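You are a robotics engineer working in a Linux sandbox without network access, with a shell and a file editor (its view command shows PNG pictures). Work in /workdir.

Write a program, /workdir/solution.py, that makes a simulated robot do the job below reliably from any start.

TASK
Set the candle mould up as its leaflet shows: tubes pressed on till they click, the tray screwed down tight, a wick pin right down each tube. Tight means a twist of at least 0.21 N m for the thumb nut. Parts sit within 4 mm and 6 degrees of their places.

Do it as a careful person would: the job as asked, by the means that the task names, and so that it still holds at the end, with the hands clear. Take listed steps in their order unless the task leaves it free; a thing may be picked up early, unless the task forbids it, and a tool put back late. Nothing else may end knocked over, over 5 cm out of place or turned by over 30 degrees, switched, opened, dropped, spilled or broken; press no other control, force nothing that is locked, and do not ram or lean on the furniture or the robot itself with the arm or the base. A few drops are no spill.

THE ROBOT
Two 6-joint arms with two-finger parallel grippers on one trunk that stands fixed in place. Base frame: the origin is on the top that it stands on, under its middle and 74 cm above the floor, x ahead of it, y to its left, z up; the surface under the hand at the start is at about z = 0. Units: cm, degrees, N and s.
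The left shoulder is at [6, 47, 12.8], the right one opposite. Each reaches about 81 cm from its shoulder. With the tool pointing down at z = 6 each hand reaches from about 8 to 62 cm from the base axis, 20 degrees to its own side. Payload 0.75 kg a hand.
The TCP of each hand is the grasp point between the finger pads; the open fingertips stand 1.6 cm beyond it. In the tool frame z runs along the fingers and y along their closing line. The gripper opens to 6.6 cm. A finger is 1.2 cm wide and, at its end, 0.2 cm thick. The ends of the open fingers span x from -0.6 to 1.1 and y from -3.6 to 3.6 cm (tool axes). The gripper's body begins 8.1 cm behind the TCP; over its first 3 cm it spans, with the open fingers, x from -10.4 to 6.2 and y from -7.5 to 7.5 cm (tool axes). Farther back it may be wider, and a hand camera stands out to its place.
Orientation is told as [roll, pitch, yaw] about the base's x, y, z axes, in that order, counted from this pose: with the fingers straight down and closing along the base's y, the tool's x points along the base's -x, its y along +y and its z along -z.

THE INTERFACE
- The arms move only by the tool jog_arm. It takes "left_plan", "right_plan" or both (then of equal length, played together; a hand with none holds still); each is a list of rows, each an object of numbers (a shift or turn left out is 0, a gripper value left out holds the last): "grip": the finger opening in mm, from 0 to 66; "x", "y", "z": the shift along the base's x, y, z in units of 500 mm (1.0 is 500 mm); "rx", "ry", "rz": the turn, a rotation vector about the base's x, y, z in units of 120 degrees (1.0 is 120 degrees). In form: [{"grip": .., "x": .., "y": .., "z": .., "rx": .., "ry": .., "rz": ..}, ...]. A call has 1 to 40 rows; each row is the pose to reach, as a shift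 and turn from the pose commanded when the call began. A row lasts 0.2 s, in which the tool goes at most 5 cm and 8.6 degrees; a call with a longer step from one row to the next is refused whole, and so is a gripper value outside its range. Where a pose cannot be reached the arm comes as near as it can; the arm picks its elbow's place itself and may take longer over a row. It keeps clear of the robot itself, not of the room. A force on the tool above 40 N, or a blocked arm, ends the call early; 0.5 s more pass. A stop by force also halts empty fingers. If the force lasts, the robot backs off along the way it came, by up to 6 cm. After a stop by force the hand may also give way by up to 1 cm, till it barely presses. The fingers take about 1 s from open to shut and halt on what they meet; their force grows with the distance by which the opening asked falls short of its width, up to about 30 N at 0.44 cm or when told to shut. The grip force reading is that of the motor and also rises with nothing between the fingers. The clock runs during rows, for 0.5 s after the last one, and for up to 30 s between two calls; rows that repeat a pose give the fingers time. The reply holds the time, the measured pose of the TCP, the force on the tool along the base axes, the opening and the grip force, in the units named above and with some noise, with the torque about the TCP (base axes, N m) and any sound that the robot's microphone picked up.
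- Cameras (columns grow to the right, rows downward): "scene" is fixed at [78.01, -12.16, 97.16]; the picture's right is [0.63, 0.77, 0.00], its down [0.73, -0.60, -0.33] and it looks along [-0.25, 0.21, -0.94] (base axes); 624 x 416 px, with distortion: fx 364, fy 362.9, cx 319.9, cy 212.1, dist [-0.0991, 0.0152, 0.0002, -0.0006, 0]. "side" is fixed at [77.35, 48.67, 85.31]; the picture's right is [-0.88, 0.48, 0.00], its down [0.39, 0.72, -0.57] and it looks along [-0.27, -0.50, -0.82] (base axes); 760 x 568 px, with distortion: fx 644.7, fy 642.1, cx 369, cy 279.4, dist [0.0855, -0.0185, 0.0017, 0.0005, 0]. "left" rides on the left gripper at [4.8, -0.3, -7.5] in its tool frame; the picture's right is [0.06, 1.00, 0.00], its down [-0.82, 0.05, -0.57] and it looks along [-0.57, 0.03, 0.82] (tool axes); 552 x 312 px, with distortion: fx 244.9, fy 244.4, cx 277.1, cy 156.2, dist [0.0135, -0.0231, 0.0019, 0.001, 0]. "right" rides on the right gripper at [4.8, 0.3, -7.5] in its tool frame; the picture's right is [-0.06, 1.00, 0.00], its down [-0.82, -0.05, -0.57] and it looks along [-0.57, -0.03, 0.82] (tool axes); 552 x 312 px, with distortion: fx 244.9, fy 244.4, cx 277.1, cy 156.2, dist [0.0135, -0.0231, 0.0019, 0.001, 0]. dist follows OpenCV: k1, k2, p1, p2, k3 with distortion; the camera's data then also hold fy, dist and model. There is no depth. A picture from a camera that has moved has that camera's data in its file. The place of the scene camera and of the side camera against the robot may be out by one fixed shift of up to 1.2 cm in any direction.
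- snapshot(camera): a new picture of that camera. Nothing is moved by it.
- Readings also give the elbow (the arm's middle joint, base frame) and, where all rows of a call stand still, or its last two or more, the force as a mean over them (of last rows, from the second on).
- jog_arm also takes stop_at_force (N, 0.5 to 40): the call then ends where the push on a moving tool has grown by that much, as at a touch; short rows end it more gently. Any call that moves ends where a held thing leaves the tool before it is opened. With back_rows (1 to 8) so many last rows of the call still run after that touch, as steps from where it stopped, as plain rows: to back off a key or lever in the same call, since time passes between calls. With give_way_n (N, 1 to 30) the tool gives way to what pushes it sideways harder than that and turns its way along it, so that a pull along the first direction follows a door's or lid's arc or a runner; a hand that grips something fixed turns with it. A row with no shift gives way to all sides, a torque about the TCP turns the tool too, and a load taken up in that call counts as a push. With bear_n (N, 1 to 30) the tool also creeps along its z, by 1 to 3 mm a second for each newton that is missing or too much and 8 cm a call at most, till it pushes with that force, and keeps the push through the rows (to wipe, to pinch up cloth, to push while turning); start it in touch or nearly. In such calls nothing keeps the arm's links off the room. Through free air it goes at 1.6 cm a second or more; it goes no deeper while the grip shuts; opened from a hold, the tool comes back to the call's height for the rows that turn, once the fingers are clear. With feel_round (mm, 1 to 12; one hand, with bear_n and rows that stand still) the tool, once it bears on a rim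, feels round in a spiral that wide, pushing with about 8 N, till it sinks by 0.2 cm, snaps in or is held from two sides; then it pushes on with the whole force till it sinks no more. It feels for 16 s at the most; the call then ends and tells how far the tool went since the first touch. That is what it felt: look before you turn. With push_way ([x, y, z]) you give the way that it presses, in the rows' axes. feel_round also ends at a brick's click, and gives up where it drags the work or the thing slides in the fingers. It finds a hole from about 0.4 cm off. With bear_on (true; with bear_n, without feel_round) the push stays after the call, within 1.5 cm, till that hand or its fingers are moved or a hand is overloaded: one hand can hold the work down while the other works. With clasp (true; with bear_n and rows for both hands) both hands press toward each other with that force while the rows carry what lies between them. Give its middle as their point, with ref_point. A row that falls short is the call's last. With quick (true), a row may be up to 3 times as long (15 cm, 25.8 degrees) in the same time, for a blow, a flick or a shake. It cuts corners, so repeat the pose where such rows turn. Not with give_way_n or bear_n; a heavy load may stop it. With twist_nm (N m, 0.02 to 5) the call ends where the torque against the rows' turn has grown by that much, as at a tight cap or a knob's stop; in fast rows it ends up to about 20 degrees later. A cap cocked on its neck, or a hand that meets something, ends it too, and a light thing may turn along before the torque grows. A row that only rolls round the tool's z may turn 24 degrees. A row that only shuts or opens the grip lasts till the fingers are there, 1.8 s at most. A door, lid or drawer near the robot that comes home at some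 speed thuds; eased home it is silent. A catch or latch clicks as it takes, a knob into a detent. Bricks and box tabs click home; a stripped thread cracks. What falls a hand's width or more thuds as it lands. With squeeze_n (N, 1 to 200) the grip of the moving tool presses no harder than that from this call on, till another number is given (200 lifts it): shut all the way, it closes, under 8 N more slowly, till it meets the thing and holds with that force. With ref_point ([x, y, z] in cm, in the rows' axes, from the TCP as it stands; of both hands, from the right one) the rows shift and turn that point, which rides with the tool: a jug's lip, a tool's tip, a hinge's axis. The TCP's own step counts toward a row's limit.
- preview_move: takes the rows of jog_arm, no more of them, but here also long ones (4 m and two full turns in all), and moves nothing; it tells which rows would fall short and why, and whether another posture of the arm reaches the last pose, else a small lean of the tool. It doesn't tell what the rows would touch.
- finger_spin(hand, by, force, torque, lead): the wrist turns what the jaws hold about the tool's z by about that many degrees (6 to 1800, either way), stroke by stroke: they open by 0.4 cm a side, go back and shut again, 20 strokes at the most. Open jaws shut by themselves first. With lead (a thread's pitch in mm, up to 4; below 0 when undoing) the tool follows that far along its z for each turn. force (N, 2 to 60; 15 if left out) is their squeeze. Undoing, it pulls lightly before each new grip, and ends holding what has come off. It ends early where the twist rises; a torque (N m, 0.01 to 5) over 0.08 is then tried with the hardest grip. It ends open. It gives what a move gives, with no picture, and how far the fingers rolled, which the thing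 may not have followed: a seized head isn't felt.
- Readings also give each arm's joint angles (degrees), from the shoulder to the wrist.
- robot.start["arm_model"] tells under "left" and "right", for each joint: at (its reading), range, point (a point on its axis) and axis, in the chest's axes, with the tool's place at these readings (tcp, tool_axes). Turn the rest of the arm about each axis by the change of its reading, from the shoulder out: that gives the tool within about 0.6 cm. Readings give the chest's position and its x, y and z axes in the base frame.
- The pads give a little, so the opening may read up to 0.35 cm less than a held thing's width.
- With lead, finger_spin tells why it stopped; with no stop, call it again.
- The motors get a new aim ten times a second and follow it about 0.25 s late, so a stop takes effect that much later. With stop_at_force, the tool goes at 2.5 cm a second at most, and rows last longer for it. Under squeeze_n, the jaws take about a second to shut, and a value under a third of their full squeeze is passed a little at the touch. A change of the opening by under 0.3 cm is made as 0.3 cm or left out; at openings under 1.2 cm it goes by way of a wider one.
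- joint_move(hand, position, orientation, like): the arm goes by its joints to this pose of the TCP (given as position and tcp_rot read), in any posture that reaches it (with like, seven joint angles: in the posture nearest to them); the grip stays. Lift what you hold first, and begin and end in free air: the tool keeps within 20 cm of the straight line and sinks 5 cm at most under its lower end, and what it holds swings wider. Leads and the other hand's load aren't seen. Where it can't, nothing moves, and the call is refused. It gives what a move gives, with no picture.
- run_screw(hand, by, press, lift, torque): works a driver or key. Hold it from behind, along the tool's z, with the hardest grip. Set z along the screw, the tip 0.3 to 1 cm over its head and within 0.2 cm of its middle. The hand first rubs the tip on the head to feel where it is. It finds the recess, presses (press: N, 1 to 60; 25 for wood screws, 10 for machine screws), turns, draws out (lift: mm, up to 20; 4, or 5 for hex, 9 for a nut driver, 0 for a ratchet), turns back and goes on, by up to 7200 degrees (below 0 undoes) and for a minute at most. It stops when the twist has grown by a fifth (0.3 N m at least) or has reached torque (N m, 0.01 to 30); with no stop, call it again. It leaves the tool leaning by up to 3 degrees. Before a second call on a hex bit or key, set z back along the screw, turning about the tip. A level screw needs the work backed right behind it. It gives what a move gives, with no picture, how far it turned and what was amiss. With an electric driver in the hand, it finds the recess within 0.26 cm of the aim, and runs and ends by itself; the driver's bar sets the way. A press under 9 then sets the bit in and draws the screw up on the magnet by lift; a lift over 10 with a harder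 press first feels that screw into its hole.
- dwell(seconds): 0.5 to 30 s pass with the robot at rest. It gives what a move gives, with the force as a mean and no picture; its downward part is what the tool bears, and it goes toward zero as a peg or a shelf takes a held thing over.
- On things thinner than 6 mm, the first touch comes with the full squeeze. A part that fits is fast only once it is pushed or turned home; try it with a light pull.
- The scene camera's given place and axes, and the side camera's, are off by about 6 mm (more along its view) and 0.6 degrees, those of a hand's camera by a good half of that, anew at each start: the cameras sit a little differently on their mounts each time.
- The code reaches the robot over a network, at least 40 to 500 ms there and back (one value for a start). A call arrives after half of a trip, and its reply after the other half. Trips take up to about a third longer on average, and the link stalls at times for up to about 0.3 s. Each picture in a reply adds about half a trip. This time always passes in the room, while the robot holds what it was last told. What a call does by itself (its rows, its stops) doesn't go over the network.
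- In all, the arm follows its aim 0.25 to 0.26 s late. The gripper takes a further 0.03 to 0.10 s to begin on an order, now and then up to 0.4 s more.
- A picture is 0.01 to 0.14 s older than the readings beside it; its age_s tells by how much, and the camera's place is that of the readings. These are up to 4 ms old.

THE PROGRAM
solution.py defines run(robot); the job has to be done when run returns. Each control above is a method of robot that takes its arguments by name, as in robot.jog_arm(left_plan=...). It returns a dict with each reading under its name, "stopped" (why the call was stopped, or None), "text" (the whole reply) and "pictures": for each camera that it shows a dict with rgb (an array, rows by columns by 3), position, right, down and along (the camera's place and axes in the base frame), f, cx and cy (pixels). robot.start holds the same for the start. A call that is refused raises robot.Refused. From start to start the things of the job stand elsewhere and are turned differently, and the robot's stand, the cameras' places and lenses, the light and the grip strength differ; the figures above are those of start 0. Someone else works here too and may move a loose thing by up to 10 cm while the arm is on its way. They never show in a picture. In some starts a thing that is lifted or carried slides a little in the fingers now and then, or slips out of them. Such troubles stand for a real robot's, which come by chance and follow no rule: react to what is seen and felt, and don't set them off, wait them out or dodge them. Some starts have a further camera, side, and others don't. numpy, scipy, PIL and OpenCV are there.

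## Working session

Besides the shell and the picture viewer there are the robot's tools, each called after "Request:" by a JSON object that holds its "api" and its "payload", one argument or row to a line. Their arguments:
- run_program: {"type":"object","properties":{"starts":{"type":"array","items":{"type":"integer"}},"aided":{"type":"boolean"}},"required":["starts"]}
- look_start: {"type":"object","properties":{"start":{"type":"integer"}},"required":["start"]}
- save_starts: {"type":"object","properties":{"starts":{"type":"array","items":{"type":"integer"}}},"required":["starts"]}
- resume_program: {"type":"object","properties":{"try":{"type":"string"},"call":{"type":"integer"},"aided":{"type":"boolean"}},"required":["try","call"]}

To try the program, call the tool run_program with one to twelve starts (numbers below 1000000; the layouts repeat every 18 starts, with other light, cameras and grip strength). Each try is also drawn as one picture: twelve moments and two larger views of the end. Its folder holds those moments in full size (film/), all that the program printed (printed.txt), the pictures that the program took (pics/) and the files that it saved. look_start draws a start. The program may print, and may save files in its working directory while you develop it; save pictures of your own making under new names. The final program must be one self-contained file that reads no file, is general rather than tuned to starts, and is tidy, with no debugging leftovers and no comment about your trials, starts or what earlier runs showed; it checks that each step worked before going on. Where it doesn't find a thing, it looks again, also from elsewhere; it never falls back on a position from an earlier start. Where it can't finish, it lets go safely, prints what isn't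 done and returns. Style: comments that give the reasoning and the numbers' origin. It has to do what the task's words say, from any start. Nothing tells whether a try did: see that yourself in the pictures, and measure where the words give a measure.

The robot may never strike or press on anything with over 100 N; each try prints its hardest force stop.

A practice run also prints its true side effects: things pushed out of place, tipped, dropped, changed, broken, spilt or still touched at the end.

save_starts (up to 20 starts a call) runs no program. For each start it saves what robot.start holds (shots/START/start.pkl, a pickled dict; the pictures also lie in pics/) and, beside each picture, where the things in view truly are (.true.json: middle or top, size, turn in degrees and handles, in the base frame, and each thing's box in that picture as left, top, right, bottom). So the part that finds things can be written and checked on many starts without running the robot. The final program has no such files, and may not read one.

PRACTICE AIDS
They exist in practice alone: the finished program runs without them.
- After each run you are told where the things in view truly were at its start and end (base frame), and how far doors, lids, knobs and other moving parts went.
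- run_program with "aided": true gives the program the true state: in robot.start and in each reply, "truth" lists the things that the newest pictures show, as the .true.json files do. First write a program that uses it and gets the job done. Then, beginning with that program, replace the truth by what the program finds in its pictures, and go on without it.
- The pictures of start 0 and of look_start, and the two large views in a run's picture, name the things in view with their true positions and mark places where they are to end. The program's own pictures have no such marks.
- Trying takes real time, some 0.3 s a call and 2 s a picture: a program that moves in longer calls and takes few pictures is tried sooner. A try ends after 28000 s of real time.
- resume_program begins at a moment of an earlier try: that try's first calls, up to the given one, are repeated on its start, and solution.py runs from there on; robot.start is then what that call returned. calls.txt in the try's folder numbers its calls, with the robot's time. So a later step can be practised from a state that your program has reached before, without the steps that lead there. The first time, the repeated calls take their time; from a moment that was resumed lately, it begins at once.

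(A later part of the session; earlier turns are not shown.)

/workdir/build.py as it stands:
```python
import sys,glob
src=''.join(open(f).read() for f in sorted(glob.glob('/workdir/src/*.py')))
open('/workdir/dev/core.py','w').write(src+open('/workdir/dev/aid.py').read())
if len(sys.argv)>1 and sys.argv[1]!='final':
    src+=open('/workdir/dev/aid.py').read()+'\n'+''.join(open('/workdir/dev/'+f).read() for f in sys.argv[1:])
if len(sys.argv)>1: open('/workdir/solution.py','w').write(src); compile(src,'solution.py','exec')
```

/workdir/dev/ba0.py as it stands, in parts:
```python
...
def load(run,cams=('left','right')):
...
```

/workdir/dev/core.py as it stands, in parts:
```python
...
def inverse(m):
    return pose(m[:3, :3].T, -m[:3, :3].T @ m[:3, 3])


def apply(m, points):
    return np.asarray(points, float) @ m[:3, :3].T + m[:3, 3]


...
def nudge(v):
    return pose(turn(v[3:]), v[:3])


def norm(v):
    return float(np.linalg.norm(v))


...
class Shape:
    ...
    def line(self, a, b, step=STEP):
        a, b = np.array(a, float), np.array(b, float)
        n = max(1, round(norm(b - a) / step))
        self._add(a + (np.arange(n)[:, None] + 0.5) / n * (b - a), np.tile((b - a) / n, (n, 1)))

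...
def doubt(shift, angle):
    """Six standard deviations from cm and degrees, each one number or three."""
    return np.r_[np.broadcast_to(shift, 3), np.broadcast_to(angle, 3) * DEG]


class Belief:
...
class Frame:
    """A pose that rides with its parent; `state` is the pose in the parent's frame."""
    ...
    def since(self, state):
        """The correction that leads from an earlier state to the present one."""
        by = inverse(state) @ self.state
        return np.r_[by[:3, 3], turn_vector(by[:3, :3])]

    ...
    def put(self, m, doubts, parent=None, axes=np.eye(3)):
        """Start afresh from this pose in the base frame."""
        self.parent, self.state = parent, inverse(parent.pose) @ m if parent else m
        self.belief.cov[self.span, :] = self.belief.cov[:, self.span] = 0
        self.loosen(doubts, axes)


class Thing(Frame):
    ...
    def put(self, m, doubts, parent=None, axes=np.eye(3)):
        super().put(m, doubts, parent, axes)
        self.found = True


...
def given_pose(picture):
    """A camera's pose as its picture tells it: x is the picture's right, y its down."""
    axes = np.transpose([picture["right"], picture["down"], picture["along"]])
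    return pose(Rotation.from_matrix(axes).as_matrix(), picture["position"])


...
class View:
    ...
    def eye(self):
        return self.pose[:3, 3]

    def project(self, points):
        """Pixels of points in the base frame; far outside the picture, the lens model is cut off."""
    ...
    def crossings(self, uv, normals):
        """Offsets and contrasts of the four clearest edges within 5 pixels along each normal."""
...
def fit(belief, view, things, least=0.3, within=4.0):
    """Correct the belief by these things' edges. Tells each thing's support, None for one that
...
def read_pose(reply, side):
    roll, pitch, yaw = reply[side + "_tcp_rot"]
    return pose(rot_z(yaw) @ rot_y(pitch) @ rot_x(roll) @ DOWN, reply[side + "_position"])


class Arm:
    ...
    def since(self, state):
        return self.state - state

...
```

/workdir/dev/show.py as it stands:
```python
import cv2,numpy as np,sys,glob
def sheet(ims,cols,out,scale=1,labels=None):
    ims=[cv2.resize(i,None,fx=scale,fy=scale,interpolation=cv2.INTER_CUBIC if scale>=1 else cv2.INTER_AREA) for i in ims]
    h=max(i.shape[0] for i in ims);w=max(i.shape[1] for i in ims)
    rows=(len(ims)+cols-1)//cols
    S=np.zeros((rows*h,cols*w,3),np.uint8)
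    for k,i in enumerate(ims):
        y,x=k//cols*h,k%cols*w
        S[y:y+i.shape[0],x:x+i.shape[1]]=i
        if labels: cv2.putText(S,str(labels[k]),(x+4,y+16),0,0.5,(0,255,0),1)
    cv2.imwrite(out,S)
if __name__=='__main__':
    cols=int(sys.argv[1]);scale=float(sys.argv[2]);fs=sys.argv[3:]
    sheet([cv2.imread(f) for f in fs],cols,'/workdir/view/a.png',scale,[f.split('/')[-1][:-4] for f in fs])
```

```bash
cd /workdir; cat src/d_arm.py
```

```text
# ---------------------------------------------------------------------------------------------
# An arm has three sets of joint angles: where it is told to go (aim), what it reads (q), and
# where it truly is. Friction and sag part the first two, the filter's unknowns the last two.
# ---------------------------------------------------------------------------------------------
STICTION = np.array([0.15, 0.4, 0.42, 0.2, 0.3, 0.3])  # degrees that a joint stops short
BINDING = np.array([0.0, 0.08, 0.0, 0.0, 0.0, 0.0])  # and so much more for each N m of load
SOFTNESS = np.array([0.0, 0.15, 0.05, 0.65, 0.3, 0.0])  # degrees that it sags for a N m
SCATTER = np.array([0.06, 0.13, 0.1, 0.09, 0.09, 0.09])  # degrees by which a short move errs
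SLACK = np.array([0.1, 0.12, 0.15, 0.2, 0.22, 0.2])  # degrees of error that vary with posture
OPEN = 6.6


def read_pose(reply, side):
    roll, pitch, yaw = reply[side + "_tcp_rot"]
    return pose(rot_z(yaw) @ rot_y(pitch) @ rot_x(roll) @ DOWN, reply[side + "_position"])


class Arm:
    def __init__(self, belief, side, start):
        self.belief, self.side, self.load = belief, side, None
        self.told, self._kin = (Kinematics(start["arm_model"][side], start["chest position"]) for _ in "ab")
        # The unknowns: where the shoulder is (cm), each joint's zero, and its slack (degrees).
        self.state = np.zeros(15)
        self.span = belief.enrol(self, np.r_[0.7, 0.7, 0.3, 0.6, 0.6, 0.6, 2, 2.2, 2.2, SLACK])
        self.q = self.told.joints(read_pose(start, side))
        self.aim, self.way, self.lost = self.q.copy(), np.zeros(6), True
        self._pose = None
        self.read(start)

    def read(self, reply):
        self.opening, self.squeeze = reply[self.side + "_opening"], reply[self.side + "_gripper_force"]
        self.force = np.array(reply[self.side + "_contact_force"])
        self.torque = np.array(reply[self.side + "_ft_torque"])
        self.moved_to(read_pose(reply, self.side))

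    def moved_to(self, m):
        """Take a new reading; the farther the joints went, the more of their slack is new."""
        q = self.told.joints(m)
        q = self.q if q is None else q
        keep = np.exp(-np.abs(q - self.q) / 25 - np.abs(q - self.q).max() / 100)
        slack, cov = slice(self.span.stop - 6, self.span.stop), self.belief.cov
        cov[slack] *= keep[:, None]
        cov[:, slack] *= keep
        cov[slack, slack] += np.diag((1 - keep ** 2) * SLACK ** 2)
        self.q, self.state = q, np.r_[self.state[:9], self.state[9:] * keep]

    @property
    def kin(self):
        self._kin.shoulder = self.told.shoulder + self.state[:3]
        return self._kin

    @property
    def error(self):
        return self.state[3:9] + self.state[9:]

    @property
    def true(self):
        return self.q + self.error

    @property
    def pose(self):
        if self._pose is None or self._pose[0] is not self.q or self._pose[1] is not self.state:
            self._pose = self.q, self.state, self.kin.forward(self.true)
        return self._pose[2]

    def correct(self, delta):
        self.state = self.state + delta

    def since(self, state):
        return self.state - state

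    def jacobian(self):
        j, joints = np.zeros((6, len(self.belief.cov))), self.kin.joint_twists(self.true) * DEG
        j[:, self.span] = np.hstack([np.eye(6, 3), joints, joints])
        return j

    def weight(self, q):
        """Gravity's torque on each joint in N m, with the links as three point masses (kg)."""
        tool, elbow, wrist, _ = self.told.links(q)
        masses = ((0.9, (self.told.shoulder + 2 * elbow) / 3, 2), (0.8, (elbow + 2 * wrist) / 3, 3),
                  (0.9, apply(tool, (0, 0, -12)), 6))
        columns, total = self.told.joint_twists(q), np.zeros(6)
        for mass, at, n in masses:
            total[:n] -= 0.098 * mass * (columns[2] + np.cross(columns[3:].T, at)[:, 2])[:n]
        return total

    def stiction(self, q):
        return STICTION + BINDING * np.abs(self.weight(q))

    def lead(self, q, way):
        """The aim that brings the joints to rest at q when they come that way."""
        return q + way * self.stiction(q) - SOFTNESS * self.weight(q)

    def reach(self, m, leeway=3):
        """The true joints for a pose of the tool, or None if it is out of reach."""
        q = self.kin.joints(m)
        return q if q is not None and self.kin.leeway(q) >= leeway else None

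    def parts(self, opening=None, load=True):
        """The hand and what it holds, as balls in the tool's frame."""
        balls = hand_balls(self.opening if opening is None else opening)
        return np.vstack([balls, carried(self.load, self.load.state)]) if load and self.load else balls

    def balls(self, true, parts):
        tool, elbow, wrist, _ = self.kin.links(true)
        t = np.linspace(0, 1, 7)[:-1, None]
        links = np.vstack([self.kin.shoulder + t[2:] * (elbow - self.kin.shoulder), elbow + t * (wrist - elbow)])
        return np.c_[np.vstack([links, apply(tool, parts[:, :3])]), np.r_[np.full(LINKS, 4.2), parts[:, 3]]]


LINKS = 10  # balls along the upper arm and forearm


def carried(thing, grip):
    balls = thing.shape.balls()
    return np.c_[apply(grip, balls[:, :3]), balls[:, 3]]


class Trouble(Exception):
    """A step didn't work as planned; the caller looks again and tries anew."""


class Rig:
    """The robot with its cameras, and the things on the table."""

    def __init__(self, robot):
        start = robot.start
        self.robot, self.belief, self.things = robot, Belief(), []
        self.random = np.random.default_rng(0)
        self.arms = {side: Arm(self.belief, side, start) for side in ("left", "right")}
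        self.cameras, self.mounts = {}, {}
        for name, picture in start["pictures"].items():  # the doubts are those that are told
            if name in self.arms:
                self.mounts[name] = inverse(read_pose(start, name)) @ given_pose(picture)
                self.cameras[name] = Frame(self.belief, self.mounts[name], doubt((0.25, 0.25, 0.4), 0.4),
                                           self.arms[name])
            else:
                self.cameras[name] = Frame(self.belief, given_pose(picture), doubt((0.8, 0.8, 1.2), 0.6))

    def add(self, name, shape, kind=None):
        self.things.append(Thing(self.belief, name, shape, kind))
        return self.things[-1]

    def other(self, arm):
        return self.arms["left" if arm.side == "right" else "right"]

    def call(self, name, **arguments):
        reply = getattr(self.robot, name)(**arguments)
        for arm in self.arms.values():
            arm.read(reply)
        return reply

    # -- looking --------------------------------------------------------------------------------

    def view(self, name, picture=None):
        picture = picture or self.robot.snapshot(camera=name)["pictures"][name]
        if name in self.arms:
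            self.arms[name].moved_to(given_pose(picture) @ inverse(self.mounts[name]))
        view = View(picture, self.cameras[name])
        view.hiders = [(thing, inverse(thing.pose)) for thing in self.things if thing.found]
        for side, arm in self.arms.items():
            if side == name:
                for corners in finger_outlines(arm.opening):
                    hull = cv2.convexHull(view.project(apply(arm.pose, corners)).astype(np.int32))
                    cv2.fillPoly(view.covered, [hull], 1)
                view.covered = cv2.dilate(view.covered, np.ones((9, 9), np.uint8))
            else:
                balls = arm.balls(arm.true, arm.parts(load=False))
                balls[:, 3] *= 1.3
                view.balls = np.vstack([view.balls, balls])
        return view

    def look(self, name, *groups, least=0.3):
        """Take a picture and fit it, group by group: the well-known things go first."""
        view, verdict = self.view(name), {}
        for group in groups:
            verdict.update(fit(self.belief, view, [thing for thing in group if thing.found], least))
        return verdict

    # -- keeping clear --------------------------------------------------------------------------

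    def gaps(self, arm, balls, but=(), alone=False):
        """From each ball to the table, the things and, unless `alone`, the other arm."""
        flat = balls.reshape(-1, 4)
        gap = flat[:, 2] - flat[:, 3]
        for thing in self.things:
            if thing.found and thing not in but and thing is not arm.load:
                m = thing.pose
                near = np.linalg.norm(flat[:, :3] - apply(m, thing.middle), axis=1) - flat[:, 3] < thing.radius + 4
                if near.any():
                    distance = thing.shape.distance(apply(inverse(m), flat[near, :3]))
                    gap[near] = np.minimum(gap[near], distance - flat[near, 3])
        if not alone:
            other = self.other(arm)
            theirs = other.balls(other.true, other.parts(load=False))
            gap = np.minimum(gap, (cdist(flat[:, :3], theirs[:, :3]) - theirs[:, 3]).min(1) - flat[:, 3] - 1.5)
        return gap.reshape(balls.shape[:-1])

    def clearance(self, arm, path, parts=None, **options):
        parts = arm.parts() if parts is None else parts
        return self.gaps(arm, np.array([arm.balls(q, parts) for q in path]), **options).min(1)

    def route(self, arm, goal, but=()):
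        """Corners of a clear path in joint space. It keeps 3 cm off everything, which covers
        the joints' lag, except near its ends; it tries the direct way, then higher ones."""
        start = arm.true
        ends = self.clearance(arm, [start, goal], but=but)
        places = [arm.balls(q, arm.parts())[:, :3] for q in (start, goal)]

        def clear(a, b):
            path = np.linspace(a, b, int(np.abs((b - a) * (1, 1, 0.8, 0.4, 0.4, 0.3)).max() / 1.5) + 2)
            balls = np.array([arm.balls(q, arm.parts()) for q in path])
            off = [np.linalg.norm(balls[..., :3] - p, axis=2).max(1) for p in places]
            need = np.minimum(3, np.minimum(ends[0] + off[0] / 6, ends[1] + off[1] / 6) - 0.6)
            return (self.gaps(arm, balls, but).min(1) >= need).all()

        def raised(q, by, wild):
            m = arm.kin.forward(q)
            back = unit((arm.kin.shoulder - m[:3, 3]) * (1, 1, 0))
            for pull in (0, 0.4, 0.8):
                above = arm.reach(shifted(m, by * (UP + pull * back)), 0)
                if above is not None:
                    break
            else:
                above = q - (0, by, 0, 0, 0, 0)
            above = above + wild * self.random.standard_normal(6) * (1, 1, 1, 2, 2, 2)
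            return above if arm.kin.leeway(above) >= 0 else q

        options = [(a, b, 0) for a in (0, 5, 12, 22) for b in (0, 5, 12, 22)]
        options.sort(key=sum)
        options += [(*self.random.uniform(3, 35, 2), wild) for wild in np.linspace(2, 25, 80)]
        for up, down, wild in options:
            corners = [start, raised(start, up, wild), raised(goal, down, wild), goal]
            if all(clear(corners[k], corners[k + 1]) for k in (1, 0, 2)):
                return corners
        raise Trouble("no clear way for the %s arm" % arm.side)

    # -- moving ---------------------------------------------------------------------------------

    def play(self, arm, aims, grip=None, **options):
        """Send aims as rows, cut finely enough for the limits on a row and on a call."""
        rows, last = [], arm.aim
        for aim in aims:
            for n in itertools.count(int(np.abs(aim - last).max() / 7) + 1):
                steps = np.linspace(last, aim, n + 1)
                poses = [arm.told.forward(q) for q in steps]
                if (np.max([apart(a, b) for a, b in zip(poses, poses[1:])], 0) < (4, 8)).all():
                    break
            rows, last = rows + list(steps[1:]), aim
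        while True:
            base, plan = arm.told.forward(arm.aim), []
            for aim in rows[:40]:
                m = arm.told.forward(aim)
                row = np.r_[(m[:3, 3] - base[:3, 3]) / 50, turn_vector(m[:3, :3] @ base[:3, :3].T) / DEG / 120]
                if plan and max(norm(row[:3]), norm(row[3:])) > 1:
                    break
                plan.append(dict(zip(("x", "y", "z", "rx", "ry", "rz"), row.tolist())))
                if grip is not None:
                    plan[-1]["grip"] = float(np.clip(10 * grip, 0, 66))
            reply = self.call("jog_arm", **{arm.side + "_plan": plan}, **options)
            arm.aim, rows = rows[len(plan) - 1], rows[len(plan):]
            if reply["stopped"] or "bear_n" in options or "give_way_n" in options:
                arm.aim, arm.way, arm.lost = arm.q.copy(), np.zeros(6), True
            if reply["stopped"] or not rows:
                return reply

    def regain(self, arm):
        """After a stop the robot's own aim is unknown; joint_move names it outright."""
        if arm.lost:
            aim = arm.lead(arm.q, 0)
            m = arm.told.forward(aim)
            try:
                self.call("joint_move", hand=arm.side, position=m[:3, 3].tolist(),
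                          orientation=Rotation.from_matrix(m[:3, :3] @ DOWN).as_euler("xyz", True).tolist(),
                          like=np.insert(aim, 2, 0).tolist())
                arm.aim, arm.way, arm.lost = aim, np.zeros(6), False
            except self.robot.Refused:
                pass

    def follow(self, arm, path, **options):
        """Go along true joint angles, with the aim leading each joint by its friction."""
        aims, last = [], arm.q
        for true in path:
            q = true - arm.error
            way = np.where(np.abs(q - last) > 0.02, np.sign(q - last), arm.way)
            if np.abs(q - last).max() > 8:
                aims.append(arm.lead(last + (q - last) / 50, way))
            aims.append(arm.lead(q, way))
            arm.way, last = way, q
        return self.play(arm, aims, **options)

    def travel(self, arm, goal, but=(), grip=None):
        corners = self.route(arm, goal, but)
        if arm.lost and self.clearance(arm, corners[:1], but=but)[0] > 1.5:
            self.regain(arm)
        path = [b for a, b in zip(corners, corners[1:]) if np.abs(b - a).max() > 0.01]
        if path and self.follow(arm, path, grip=grip)["stopped"]:
            raise Trouble("the %s arm was stopped on its way" % arm.side)
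```

```bash
cd /workdir; cat src/e_find.py; cat dev/aid.py; cat dev/q1.py; cat dev/t8.py
```

```text
# ---------------------------------------------------------------------------------------------
# Finding things: every way of lying is tried at every place, in all pictures at once; the best
# guesses are then fitted, and one is believed only if the pictures have most of its edges.
# ---------------------------------------------------------------------------------------------
TABLE = (14, 78, -64, 64)  # x and y from, to: what the two arms can reach in front of them
ON_TABLE = doubt((5, 5, 0.005), (0.01, 0.01, 3))


def sweep(views, thing, poses, region, step):
    """Scores and poses of the best places. Over a tile a thing's outline keeps its looks."""
    side = 12 if len(views) > 1 else 20
    offsets = np.array([(x, y, 0) for x in np.arange(0, side, step) for y in np.arange(0, side, step)])
    offsets, guesses = offsets - offsets.mean(0), []
    for x, y in itertools.product(*(np.arange(a, b - 1, side) + side / 2 for a, b in (region[:2], region[2:]))):
        scores = np.zeros((len(poses), len(offsets)))
        for view in views:
            middle = apply(poses[0], thing.middle) + (x, y, 0)
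            depth, at = (middle - view.eye) @ view.pose[:3, 2], view.project(middle + offsets)
            if depth < 12 or not ((at > -20) & (at < view.size + 20)).all(1).any():
                continue
            moves = (at - view.project(middle)).astype(np.float32)[:, None]
            blur = min((1.2, 2.5, 5), key=lambda b: abs(b - 0.7 * step * view.focal[0] / depth))
            for score, m in zip(scores, poses):
                trace = Trace(view, thing, shifted(m, (x, y, 0)))
                if trace.weight > 3:
                    pick = np.searchsorted(np.cumsum(trace.weights), (np.arange(48) + 0.5) / 48 * trace.weight)
                    score += view.nearness(blur, view.way(trace.normals[pick]),
                                           trace.uv[pick].astype(np.float32) + moves).mean(1)
                    for sign, spots in zip((0.8, -0.8), trace.spots()):
                        at = view.project(spots[::len(spots) // 24 + 1]).astype(np.float32) + moves
                        score += sign * view.painted(thing.shape.paint, at).sum(1) / max(1, at.shape[1])
        for k in np.argsort(-scores, axis=None)[:60]:
            which, where = divmod(k, len(offsets))
            guesses.append((scores[which, where], shifted(poses[which], offsets[where] + (x, y, 0))))
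    kept = []
    for score, m in sorted(guesses, key=lambda g: -g[0])[:600]:  # of near guesses, two unlike ones
        close = [other for _, other in kept if norm(other[:3, 3] - m[:3, 3]) < 0.7 * thing.radius + 0.8]
        if len(close) < 2 and all(apart(m, other) > (1.2, 0) or apart(m, other)[1] > 20 for other in close):
            kept.append((score, m))
    return kept


def backing(belief, views, thing, m, doubts):
    """Put a thing there and fit it in all views; tells how well they bear it out, 0 to 1."""
    thing.put(m, doubts)
    views = sorted(views, key=lambda view: norm(view.eye - m[:3, 3]) / view.focal[0])
    for view in views:
        fit(belief, view, [thing], least=0.35, within=0.4)
    traces = [t for view in views for t in gather(view, [thing])[0]]
    weights = np.sqrt([t.weight for t in traces])
    return weights @ [t.support() * (0.2 + 0.8 * t.colour()) for t in traces] / (weights.sum() + 1)


def overlap(a, b):
    """How deep thing a lies in thing b."""
    balls = carried(a, inverse(b.pose) @ a.pose)
    return (balls[:, 3] - b.shape.distance(balls[:, :3])).max()


def find(rig, views, wanted, poses, doubts, region, step, least):
    """Look for these things, of which some may be alike, and put down those that show.
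    `poses` tells for a thing how it may lie."""
    for thing in wanted:
        thing.found = False
    for view in views:
        view.hiders = [(thing, None) for thing in rig.things if thing.found]
        gather(view, [])
    rest, saved, tried = [view.leftovers() for view in views], rig.belief.save(), []
    for thing in {thing.kind: thing for thing in wanted}.values():
        guesses = sweep(rest, thing, poses(thing), region, step)
        for score, m in guesses[:2 + 2 * len(wanted)]:
            if score > 0.3 * guesses[0][0]:
                tried.append((backing(rig.belief, views, thing, m, doubts), thing.kind, thing.pose, score))
                rig.belief.restore(saved)
                thing.found = False
    rig.tried = sorted(tried, key=lambda t: -t[0])
    for support, kind, m, _ in sorted(tried, key=lambda t: -t[0]):
        for thing in [t for t in wanted if t.kind == kind and not t.found and support > least][:1]:
            thing.put(m, doubts)
            if any(overlap(thing, other) > 0.7 for other in rig.things if other.found and other is not thing):
                thing.found = False
            else:
                backing(rig.belief, views, thing, m, doubts)
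    return all(thing.found for thing in wanted)


def flat(yaws):
    return lambda thing: [pose(rot_z(yaw)) for yaw in yaws]


def leaflet_poses(thing):
    return [pose(rot_z(yaw) @ rot_x(-LEAFLET_LEAN)) for yaw in range(60, 121, 3)]


def tube_poses(thing):
    """On its side or on end, on the table or on a board; one that rests on an edge is between."""
    radius = TUBE_RADIUS[thing.kind]
    return ([pose(rot_z(yaw) @ rot_y(90), (0, 0, radius + z)) for z in (0, BOARD_TOP) for yaw in range(0, 180, 9)]
            + [pose(None, (0, 0, TUBE_LENGTH / 2 + z)) for z in (0, BOARD_TOP)])


def nut_poses(thing):
    """Flat, or leaning on a board's edge, or on its rim."""
    return ([pose(None, (0, 0, NUT_HEIGHT / 2 + z)) for z in (0, BOARD_TOP)]
            + [pose(rot_z(yaw) @ rot_y(tilt), (0, 0, z)) for tilt, z in ((22, 1.3), (45, 1.6))
               for yaw in range(0, 360, 45)]
            + [pose(rot_z(yaw) @ rot_y(90), (0, 0, NUT_RADIUS + 0.4)) for yaw in range(0, 180, 30)])


# ===== development aids =====
import pickle, time, os, traceback
np.set_printoptions(precision=2, suppress=True, linewidth=160)
class Logged:
    def __init__(s, robot):
        s._r = robot; s.start = robot.start; s.Refused = robot.Refused; s.log = [('start', {}, robot.start, None)]; s.truth = {}; s.rig = None; s.time = 0
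    def __getattr__(s, name):
        def f(**k):
            aims = {h: (a.aim.copy(), a.way.copy(), a.lost) for h, a in s.rig.arms.items()} if s.rig else None
            r = getattr(s._r, name)(**k)
            s.log.append((name, k, r, aims)); s.time = r.get('time', s.time)
            return r
        return f
    def save(s): pickle.dump(s.log, open('log.pkl', 'wb'))
def truth_world(rig, truth):
    out = {}
    for t in truth:
        n = t['name']; c = np.array(t['centre'], float); flat = pose(rot_z(t['yaw']), (c[0], c[1], 0)); d = doubt((.05, .05, .005), (.01, .01, .4))
        if 'foot' in n: th = rig.add('foot', foot_shape()); th.put(flat, d)
        elif 'tray' in n: th = rig.add('tray', tray_shape()); th.put(flat, d)
        elif n == 'tube board': th = rig.add('tube board', tube_board_shape()); th.put(flat, d)
        elif n == 'wick pin board': th = rig.add('pin board', pin_board_shape()); th.put(flat, d)
        elif 'leaflet' in n: th = rig.add('leaflet', leaflet_shape()); th.put(flat @ pose(rot_z(180)) @ pose(rot_x(-LEAFLET_LEAN), (0, -9.87, 0)) if flat[0, 1] > 0 else flat @ pose(rot_x(-LEAFLET_LEAN), (0, -9.87, 0)), doubt((.5, .5, .01), (1, .01, 1)))
        elif n == 'wick pin': th = rig.add('pin', pin_shape()); th.put(pose(None, c - (0, 0, PIN_LENGTH / 2)), doubt(.1, .7))
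        elif 'nut' in n: th = rig.add('nut', nut_shape()); th.put(pose(None, c), doubt(.1, 1 + t.get('tilt', 0)))
        elif 'tube' in n:
            kind = n.split()[0]; th = rig.add('tube', tube_shape(kind), kind); th.put(pose(None, c), doubt(.1, 1))
        else: continue
        th.true = t; out.setdefault(th.name, []).append(th)
    return out
def overlay(view, things, scale=2, verdict=None):
    im = cv2.resize(view.rgb[..., ::-1], None, fx=scale, fy=scale, interpolation=cv2.INTER_CUBIC)
    for th in things:
        if not th.found: continue
        t = Trace(view, th)
        col = (0, 255, 0) if verdict is None or (verdict.get(th) or 0) >= .3 else (255, 0, 255)
        for u in t.uv: cv2.circle(im, tuple(int(round(x)) for x in (u + .5) * scale - .5), 1 if scale > 2 else 0, col, -1)
        if len(t.uv) and verdict and verdict.get(th) is not None: cv2.putText(im, '%.2f' % verdict[th], tuple(int(x) for x in t.uv.max(0) * scale), 0, .45, (255, 255, 0), 1)
    return im
def run(robot):
    robot = Logged(robot); rig = robot.rig = Rig(robot); W = truth_world(rig, robot.start['truth'])
    rng = np.random.default_rng(int(abs(robot.start['left_position'][0]) * 100))
    try:
        for a in rig.arms.values(): rig.regain(a)
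        def park(a): rig.travel(a, np.array([-10., -25, 90, 0, 80, 0]))
        for side in ('right', 'left'):
            a = rig.arms[side]; park(rig.other(a)); n = 0; t0 = time.time()
            for k in range(20000):
                if n >= 28: break
                tg = W['foot'][0] if n % 4 else W['pin board' if side == 'left' else 'tube board'][0]
                at = apply(tg.pose, (rng.uniform(-6, 6), 0, 2))
                R = leaning(heading(at - a.kin.shoulder) + rng.uniform(-90, 90), rng.uniform(0, 75), rng.uniform(-180, 180))
                cam = R @ rig.mounts[side][:3, :3]; d = cam @ unit((0, -.25, 1))
                if d[2] > -.4: continue
                m = pose(cam, at - d * rng.uniform(17, 30)) @ inverse(rig.mounts[side]); q = a.reach(m, 6)
                if q is None or rig.clearance(a, [q])[0] < 4.5: continue
                try: rig.travel(a, q)
                except Trouble as e: print(e); continue
                robot.snapshot(camera=side); n += 1
            print(side, n, k, time.time() - t0)
    finally: robot.save()
from core import *
import sys,json,time
from show import sheet
class R: pass
def truth_of(s):
    out={}
    for c in ('scene','side','left','right'):
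        t=json.load(open(f'../shots/{s}/pics/000_{c}.true.json')); t=t if isinstance(t,list) else t['things']
        for x in t: out[(x['name'],tuple(x['centre']))]=x
    return list(out.values())
ims=[]
for s in map(int,sys.argv[2:]):
    r=R(); r.start=pickle.load(open(f'../shots/{s}/start.pkl','rb')); rig=Rig(r); T=truth_of(s); t0=time.time()
    cams=[c for c in ('scene','side','left','right') if c!='side' or sys.argv[1]=='side']
    V=[rig.view(c,r.start['pictures'][c]) for c in cams]
    foot,tray,tb,pb,leaf=[rig.add(n,f()) for n,f in (('foot',foot_shape),('tray',tray_shape),('tube board',tube_board_shape),('pin board',pin_board_shape),('leaflet',leaflet_shape))]
    tubes=[rig.add('tube',tube_shape(k),k) for k in ('slim','slim','stout','stout')]; nuts=[rig.add('nut',nut_shape()) for k in 'ab']
    def rep(things,name):
        o=''
        for th in things:
            c=apply(th.pose,th.middle); d=[norm((c-x['centre'])[:2 if len(things)==1 else 3]) for x in T if name in x['name'] and (not th.kind or th.kind in x['name'])]
            o+=' %.1f'%min(d or [99]) if th.found else ' --'
        return name[:6]+o+' ['+' '.join('%.0f'%(100*t[0]) for t in rig.tried[:len(things)+2])+']'
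    o=[]
    find(rig,V[:1],[leaf],leaflet_poses,doubt((5,5,.01),(1.5,.01,3)),(20,50,-20,20),.8,.25); o.append(rep([leaf],'leaflet'))
    find(rig,V[:1],[foot],flat(range(0,180,4)),ON_TABLE,(25,65,-20,20),.6,.2); o.append(rep([foot],'foot'))
    find(rig,V[:1],[tb],flat(range(0,180,6)),ON_TABLE,(30,70,-45,-5),.6,.2); o.append(rep([tb],'tube board'))
    find(rig,V[:1],[pb],flat(range(0,360,6)),ON_TABLE,(30,70,8,48),.6,.2); o.append(rep([pb],'pin board'))
    find(rig,V[:1],[tray],flat(range(0,180,4)),ON_TABLE,(35,75,-20,20),.6,.2); o.append(rep([tray],'tray'))
    t1=time.time()
    for v in V[1:]:
        v.hiders=V[0].hiders; vd=fit(rig.belief,v,[t for t in (foot,tray,tb,pb) if t.found])
    find(rig,V,tubes,tube_poses,doubt((5,5,.4),5),(20,80,-60,12),.6,.25); o.append(rep(tubes,'mould tube')); t2=time.time()
    find(rig,V,nuts,nut_poses,doubt((5,5,.3),10),(25,73,5,53),.4,.25); o.append(rep(nuts,'nut'))
    print(s,' | '.join(o),'%.0f %.0f %.0f'%(t1-t0,t2-t1,time.time()-t2),flush=True)
    cv2.imwrite(f'../view/f{s}.png',overlay(V[0],rig.things,2))
```

View /workdir/start0/pics/000_side.png

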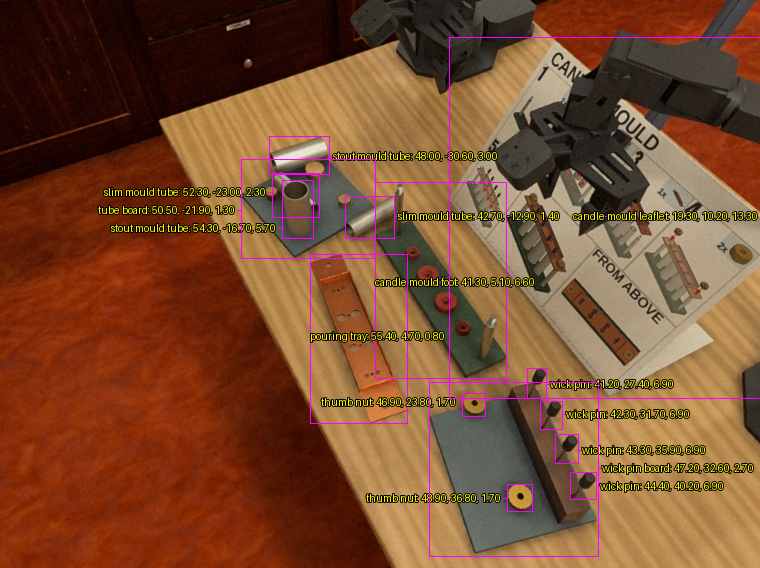

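```bash
cd /workdir; cat dev/show.py dev/crop.py; cat dev/t7.py; cat dev/t9.py | head -40; ls runs/004_start0 runs/008_start0; ls runs/004_start0/pics | head -30
```

```text
import cv2,numpy as np,sys,glob
def sheet(ims,cols,out,scale=1,labels=None):
    ims=[cv2.resize(i,None,fx=scale,fy=scale,interpolation=cv2.INTER_CUBIC if scale>=1 else cv2.INTER_AREA) for i in ims]
    h=max(i.shape[0] for i in ims);w=max(i.shape[1] for i in ims)
    rows=(len(ims)+cols-1)//cols
    S=np.zeros((rows*h,cols*w,3),np.uint8)
    for k,i in enumerate(ims):
        y,x=k//cols*h,k%cols*w
        S[y:y+i.shape[0],x:x+i.shape[1]]=i
        if labels: cv2.putText(S,str(labels[k]),(x+4,y+16),0,0.5,(0,255,0),1)
    cv2.imwrite(out,S)
if __name__=='__main__':
    cols=int(sys.argv[1]);scale=float(sys.argv[2]);fs=sys.argv[3:]
    sheet([cv2.imread(f) for f in fs],cols,'/workdir/view/a.png',scale,[f.split('/')[-1][:-4] for f in fs])
import cv2,sys
sys.path.insert(0,'/workdir/dev')
from show import sheet
# usage: cols scale file:x,y,w,h ...
cols=int(sys.argv[1]);sc=float(sys.argv[2]);ims=[];lab=[]
for a in sys.argv[3:]:
    f,b=a.split(':');x,y,w,h=map(int,b.split(','))
    ims.append(cv2.imread(f)[y:y+h,x:x+w]);lab.append(f.split('/')[-1][:-4]+' '+b)
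sheet(ims,cols,'/workdir/view/a.png',sc,lab)
from core import *
from scipy.optimize import least_squares
import sys
def err(a,b): d=inverse(a)@b; return np.r_[d[:3,3],turn_vector(d[:3,:3])]
def fk(k,q,l):
    waist = rot_z(k.sense * q[0]); upper = waist @ rot_y(q[1]); fore = upper @ rot_y(q[2]); rolled = fore @ rot_z(k.sense * q[3]); tool = rolled @ rot_y(q[4]) @ rot_z(k.sense * q[5])
    return pose(tool,k.shoulder+waist@[l[3],l[4],0]+upper@(UPPER_ARM+[0,0,l[0]])+fore[:,2]*(FOREARM+l[1])+tool[:,2]*(WRIST_TO_TCP))
for run in ('007_start13','008_start0','008_start7'):
  out,start,_=pickle.load(open(run+'.cal','rb'))
  for h in ('left','right'):
    a=Arm(Belief(),h,start); D=[o for o in out if o['h']==h and o['sup']>.6]
    Wt=[np.linalg.inv(np.linalg.cholesky(o['cov']+np.diag(doubt(.04,.08)**2))) for o in D]; g=np.array([a.weight(o['q']) for o in D])
    for name in ('shift','shift+sag','shift+tilt','len','shift+len','shift+scale'):
        def res(x,raw=False):
            r=[]
            for o,w,gg in zip(D,Wt,g):
                q=o['q']+x[:6]
                if 'sag' in name: q=q+x[12:18]*gg
                m=fk(a.kin,q,x[18:23]*('len' in name))@o['mount']@nudge(x[6:12])
                m=pose(None,a.kin.shoulder)@nudge(x[24:30]*np.repeat(['shift' in name,'tilt' in name],3))@pose(None,-a.kin.shoulder)@m
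                if 'scale' in name: m=shifted(m,(m[:3,3]-[46,0,1])*x[23]/100)
                e=err(o['pose'],m); r.append(e if raw else w@e)
            return np.array(r) if raw else np.r_[np.concatenate(r),x/np.r_[[3]*6,doubt(.4,.4),[2]*6,[1]*6,doubt(1,1)]]
        s=least_squares(res,np.zeros(30),loss='soft_l1',f_scale=2,x_scale='jac'); x=s.x; e=res(x,True)
        print(run[-3:],h,name,'chi %.2f'%np.sqrt(np.mean(s.fun[:-30]**2)),'off',x[:6],'base',x[24:27],x[12:18] if 'sag' in name else x[27:]*57 if 'tilt' in name else x[18:24] if '+' in name or 'len' in name else x[6:9])
from core import *
import json
class R: pass
def truth_of(s):
    out={}
    for c in ('scene','side','left','right'):
        t=json.load(open(f'../shots/{s}/pics/000_{c}.true.json')); t=t if isinstance(t,list) else t['things']
        for x in t: out[(x['name'],tuple(x['centre']))]=x
    return list(out.values())
if __name__=='__main__':
  rng=np.random.default_rng(0); C={}; woods=[]
  for s in range(18):
    r=R(); r.start=pickle.load(open(f'../shots/{s}/start.pkl','rb')); rig=Rig(r); W=truth_world(rig,truth_of(s))
    for t in W['tube']: t.found=False
    G=sum((W.get(k,[]) for k in ('foot','tube board','pin board','tray')),[])
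    for c in ('scene','side','left','right'):
        v=rig.view(c,r.start['pictures'][c]); vd=fit(rig.belief,v,G)
        if max(x or 0 for x in vd.values())<.6: continue
        def col(P,but=None):
            P=P[v.shows(P,but)]; uv=np.round(v.project(P)).astype(int); return np.log(v.smooth[uv[:,1],uv[:,0]]+8)
        w=col(np.c_[rng.uniform(30,66,600),rng.uniform(-50,50,600),np.full(600,.1)]); 
        if len(w)<30: continue
        wood=np.median(w,0); woods.append(np.exp(wood)); C.setdefault('wood',[]).append(w[:30]-wood)
        U=lambda a,b,z,n=20: np.c_[rng.uniform(-a,a,n),rng.uniform(-b,b,n),np.full(n,z)]
        for k,P in (('foot',U(14,3,1.5)),('tube board',U(8,8,1)),('pin board',U(8,1,5.5)+(0,4.5,0)),('tray',U(14,2.3,.2)),('leaflet',U(20,14,0)[:,[0,2,1]]+(0,-.1,15))):
            for t in W.get(k,[]): C.setdefault(k,[]).append(col(apply(t.pose,P))-wood)
        for t in W['tube']: C.setdefault('tube' if t.place[2]<5 else 'stand',[]).append(col(t.place+U(.9,.9,0,8),t)-wood)
        for t in W['nut']: a=rng.uniform(0,7,8); C.setdefault('nut',[]).append(col(t.place+np.c_[np.cos(a),np.sin(a),a*0+.8]*.9,t)-wood)
  print(np.percentile(woods,[0,50,100],axis=0))
  ims=[]
  for k,x in C.items():
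    x=np.vstack(x); f=np.c_[x[:,0]-x[:,1],x[:,2]-x[:,1],x[:,1]]; print(k,len(x),[np.percentile(f[:,i],[10,50,90]).round(2).tolist() for i in range(3)])
    im=np.zeros((200,400,3),np.uint8); im[100,:]=im[:,100]=im[:,300]=60
    for p in f: cv2.circle(im,(int(100+p[0]*130),int(100-p[1]*100)),0,(255,255,255)); cv2.circle(im,(int(300+p[2]*50),int(100-p[1]*100)),0,(0,255,255))
    ims.append(im)
  from show import sheet; sheet(ims,3,'../view/a.png',1,list(C))
runs/004_start0:
calls.txt
film
film.png
log.pkl
pics
printed.txt
solution.py

runs/008_start0:
calls.txt
film
film.png
log.pkl
pics
printed.txt
solution.py
000_left.json
000_left.png
000_right.json
000_right.png
000_scene.json
000_scene.png
000_side.json
000_side.png
005_right.json
005_right.png
007_right.json
007_right.png
009_right.json
009_right.png
011_right.json
011_right.png
014_right.json
014_right.png
016_right.json
016_right.png
018_right.json
018_right.png
025_left.json
025_left.png
027_left.json
027_left.png
029_left.json
029_left.png
031_left.json
031_left.png
```

```bash
cd /workdir/dev; python3 - <<'E'
import pickle
L=pickle.load(open('../runs/004_start0/log.pkl','rb'))
for i,l in enumerate(L):
    r=l[2] if len(l)>2 else l[1]
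    print(i,l[0],[k for k in r.get('pictures',{})], r.get('right_opening'),r.get('left_opening'))
E
python3 show.py 2 1 ../runs/004_start0/pics/0{05,09,14,18}_right.png
```

```text
0 start ['scene', 'right', 'left', 'side'] 6.61 6.61
1 jog_arm [] 6.61 6.61
2 jog_arm [] 6.61 6.61
3 jog_arm [] 6.61 6.61
4 snapshot ['right'] None None
5 jog_arm [] 5.39 6.61
6 snapshot ['right'] None None
7 jog_arm [] 4.09 6.61
8 snapshot ['right'] None None
9 jog_arm [] 2.8 6.61
10 snapshot ['right'] None None
11 jog_arm [] 1.29 6.61
12 snapshot ['right'] None None
13 jog_arm [] 0.59 6.61
14 snapshot ['right'] None None
15 jog_arm [] 0.0 6.61
16 snapshot ['right'] None None
17 jog_arm [] 4.09 6.61
18 jog_arm [] 4.09 6.61
19 jog_arm [] 4.09 6.61
20 jog_arm [] 4.09 6.61
21 snapshot ['left'] None None
22 jog_arm [] 4.09 5.39
23 snapshot ['left'] None None
24 jog_arm [] 4.09 4.09
25 snapshot ['left'] None None
26 jog_arm [] 4.09 2.8
27 snapshot ['left'] None None
28 jog_arm [] 4.09 1.29
29 snapshot ['left'] None None
30 jog_arm [] 4.09 0.59
31 snapshot ['left'] None None
32 jog_arm [] 4.09 0.0
33 snapshot ['left'] None None
34 jog_arm [] 4.09 4.06
35 jog_arm [] 4.09 4.06
36 jog_arm [] 4.09 4.06
37 snapshot ['right'] None None
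38 snapshot ['side'] None None
39 snapshot ['scene'] None None
40 jog_arm [] 4.09 4.06
41 snapshot ['right'] None None
42 snapshot ['side'] None None
43 snapshot ['scene'] None None
44 jog_arm [] 4.09 4.06
45 snapshot ['right'] None None
46 snapshot ['side'] None None
47 snapshot ['scene'] None None
48 jog_arm [] 4.09 4.06
49 snapshot ['right'] None None
50 snapshot ['side'] None None
51 snapshot ['scene'] None None
```

View /workdir/view/a.png

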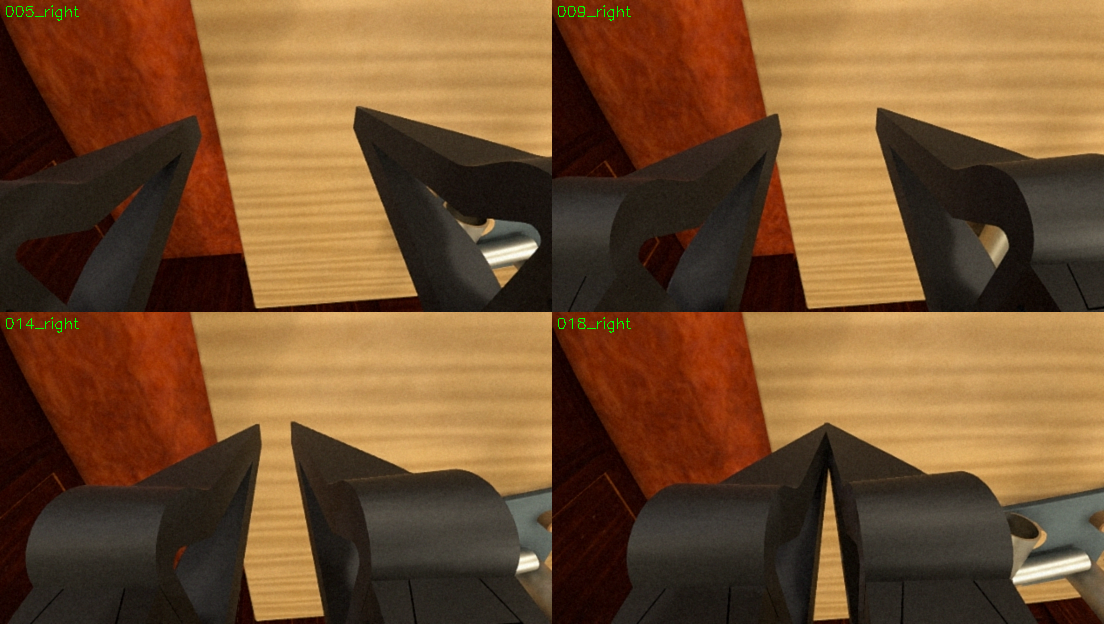

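```bash
cd /workdir; python3 build.py; cd dev; cat > t12.py <<'E'
from core import *
from scipy.optimize import least_squares
from scipy.sparse import lil_matrix
class R: pass
# data: list of (key, start, side, picture, opening)
D=[]
for s in range(18):
    st=pickle.load(open(f'../shots/{s}/start.pkl','rb'))
    for h in ('left','right'): D.append(((s,h),st,h,st['pictures'][h],st[h+'_opening']))
for s in (0,3,17):
    L=pickle.load(open(f'../runs/004_start{s}/log.pkl','rb')); st=L[0][2] if len(L[0])>2 else L[0][1]; last=st
    for l in L[1:33]:
        r=l[2] if len(l)>2 else l[1]
        if l[0]=='snapshot':
            h=list(r['pictures'])[0]
            if last[h+'_opening']>1: D.append(((s,h),st,h,r['pictures'][h],last[h+'_opening']))
        else: last=r
lines=np.array([[(1.2,0,1.55),(.45,0,1.35)],[(.45,0,1.35),(-1.7,.21,-3.8)],[(1.2,.15,1.55),(2.3,2.1,-2.5)]],float)
keys=sorted({d[0] for d in D}); X={k:np.zeros(6) for k in keys}
def shape(lines,o):
    s=Shape()
    for side in (-1,1):
        for k,(a,b) in enumerate(lines): s.line((a+(0,o/2,0))*(1,side,1),(b+(0,o/2,0))*(1,side,1),.15)
    return s
for it in range(4):
    obs=[]
    for key,st,h,pic,o in D:
        mount=inverse(read_pose(st,h))@given_pose(st['pictures'][h])
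        B=Belief(); cam=Frame(B,mount@nudge(X[key]),doubt((.25,.25,.4),.4) if it==0 else doubt(.05,.2)); th=Thing(B,'f',shape(lines,o)); th.put(np.eye(4),doubt(.02,.1))
        v=View(pic,cam); vd=fit(B,v,[th],least=0.1)
        if o>6: X[key]=cam.since(mount)
        for side in (-1,1):
            for k,(a,b) in enumerate(lines):
                t=np.linspace(.25,.75,3) if k==0 else np.linspace(.06,.95,14)
                P=(a+t[:,None]*(b-a)+(0,o/2,0))*(1,side,1); uv=v.project(P); d=v.project(P+.01*(b-a)*(1,side,1))-uv; n=d[:,::-1]*(1,-1); n/=np.linalg.norm(n,axis=1,keepdims=True)
                off,c=v.crossings(uv,n); ok=(c[:,0]>.25)&(c[:,1]<.5*c[:,0])&(np.abs(off[:,0])<(5 if it<2 else 2))&(uv[:,1]<305)&(uv[:,0]>5)&(uv[:,0]<545)
                if ok.any(): obs.append((key,v,mount,o,side,k,(uv+off[:,:1]*n)[ok]))
    def undist(v,uv): return cv2.undistortPoints(uv.reshape(-1,1,2),np.array([[v.focal[0],0,v.centre[0]],[0,v.focal[1],v.centre[1]],[0,0,1]]),v.lens).reshape(-1,2)
    obs=[(*o[:6],np.c_[undist(o[1],o[6]),np.ones(len(o[6]))]) for o in obs]
    L0=lines.copy()
    def res(x):
        ls=x[:18].reshape(3,2,3); r=[]; M={}
        for key,v,mount,o,side,k,rays in obs:
            i=keys.index(key)
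            if key not in M: M[key]=inverse(mount@nudge(x[18+6*i:24+6*i]))
            a,b=apply(M[key],(ls[k]+(0,o/2,0))*(1,side,1)); n=np.cross(a,b); r.append(rays@n/norm(n[:2])*245/.3)
        return np.concatenate(r+[(x[18:].reshape(-1,6)/doubt((.25,.25,.4),.35)).ravel(),(x[:18]-L0.ravel())/.5])
    x0=np.r_[lines.ravel(),np.ravel([X[k] for k in keys])]
    S=lil_matrix((len(res(x0)),len(x0))); n=0
    for ob in obs: i=keys.index(ob[0]); S[n:n+len(ob[6]),6*ob[5]:6*ob[5]+6]=1; S[n:n+len(ob[6]),18+6*i:24+6*i]=1; n+=len(ob[6])
    for j in range(len(x0)-18): S[n+j,18+j]=1
    for j in range(18): S[n+len(x0)-18+j,j]=1
    from scipy.optimize._numdiff import approx_derivative,group_columns
    x=x0.copy(); g=group_columns(S)
    for k in range(8):
        r=res(x); J=approx_derivative(res,x,sparsity=(S,g),method='2-point',abs_step=1e-5).toarray(); w=np.r_[1/np.sqrt(1+(r[:n]/1.5)**2),np.ones(len(r)-n)]
        x=x-np.linalg.lstsq(J*w[:,None],r*w,rcond=None)[0]
    r=res(x); lines=x[:18].reshape(3,2,3); X={k:x[18+6*i:24+6*i] for i,k in enumerate(keys)}
    A=np.array(list(X.values()))*[1,1,1,57,57,57]
    print(it,n,'px',np.median(np.abs(r[:n]))*.3,np.percentile(np.abs(r[:n]),95)*.3,'\n',lines.reshape(3,6),'\nmean',A.mean(0),'sd',A.std(0),flush=True)
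for k in ((0,'left'),(0,'right'),(7,'left'),(7,'right'),(13,'left'),(13,'right')): print(k,X[k]*[1,1,1,57,57,57])
pickle.dump((lines,X),open('fingers.pkl','wb'))
E
python3 t12.py; python3 t7.py | grep ' shift chi'
```

```text
0 2606 px 0.0887957603412927 1.1808335683343092 
 [[ 1.2   0.01  1.66  0.45  0.    1.66]
 [-0.13  0.01  1.56 -2.01  0.53 -3.66]
 [ 0.92  0.24  1.53  1.76  2.05 -2.63]] 
mean [ 0.01 -0.01 -0.03 -0.    0.05  0.01] sd [0.24 0.24 0.41 0.16 0.22 0.29]
1 3348 px 0.08928929968178546 0.3327813715479159 
 [[ 1.2   0.01  1.69  0.45  0.    1.68]
 [-0.14  0.01  1.57 -2.05  0.54 -3.64]
 [ 0.9   0.25  1.53  1.74  2.07 -2.63]] 
mean [ 0.01 -0.   -0.01 -0.01  0.07  0.04] sd [0.25 0.25 0.42 0.15 0.3  0.28]
2 3305 px 0.08900774976490802 0.30150697479879335 
 [[ 1.2   0.01  1.66  0.45  0.    1.64]
 [-0.14  0.01  1.56 -2.05  0.54 -3.64]
 [ 0.89  0.24  1.53  1.72  2.06 -2.63]] 
mean [ 0.01 -0.   -0.   -0.01  0.08  0.03] sd [0.25 0.22 0.38 0.15 0.28 0.26]
3 3319 px 0.08786824879054808 0.30658164835990775 
 [[ 1.2   0.01  1.65  0.45  0.    1.64]
 [-0.14  0.    1.56 -2.05  0.54 -3.64]
 [ 0.89  0.24  1.53  1.72  2.06 -2.63]] 
mean [ 0.01 -0.   -0.   -0.01  0.07  0.03] sd [0.25 0.22 0.38 0.15 0.27 0.27]
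(0, 'left') [-0.14  0.19  0.15 -0.06  0.42 -0.2 ]
(0, 'right') [ 0.2  -0.24 -0.35 -0.01 -0.24 -0.1 ]
(7, 'left') [ 0.23  0.28 -0.42  0.03  0.07  0.1 ]
(7, 'right') [-0.11 -0.08  0.64 -0.16 -0.43  0.07]
(13, 'left') [0.09 0.15 0.04 0.13 0.25 0.37]
(13, 'right') [ 0.49 -0.14 -0.64  0.11 -0.03  0.13]
t13 left shift chi 1.32 off [ 0.33  0.1  -0.03 -1.01  0.49  2.23] base [ 0.16 -0.1  -0.12] [ 0.26  0.24 -0.09]
t13 right shift chi 1.27 off [-0.1   0.14 -0.09 -0.1  -0.95 -2.95] base [-0.34  0.1  -0.13] [ 0.38 -0.08 -0.88]
rt0 left shift chi 1.22 off [ 0.55  0.09 -0.29 -1.49 -0.17 -0.22] base [-0.01 -0.06 -0.15] [ 0.    0.11 -0.13]
rt0 right shift chi 1.27 off [-0.75  0.25 -0.56  1.7   1.59 -1.61] base [ 0.11 -0.02 -0.2 ] [ 0.13 -0.12 -0.51]
rt7 left shift chi 1.46 off [-0.14 -0.06 -0.29  1.3  -3.76 -0.7 ] base [-1.2   0.47 -0.17] [ 0.09 -0.33  0.23]
rt7 right shift chi 1.68 off [ 0.29 -0.03 -0.03 -1.   -0.32 -2.51] base [-0.   -0.11 -0.1 ] [ 0.02 -0.1   0.43]
```

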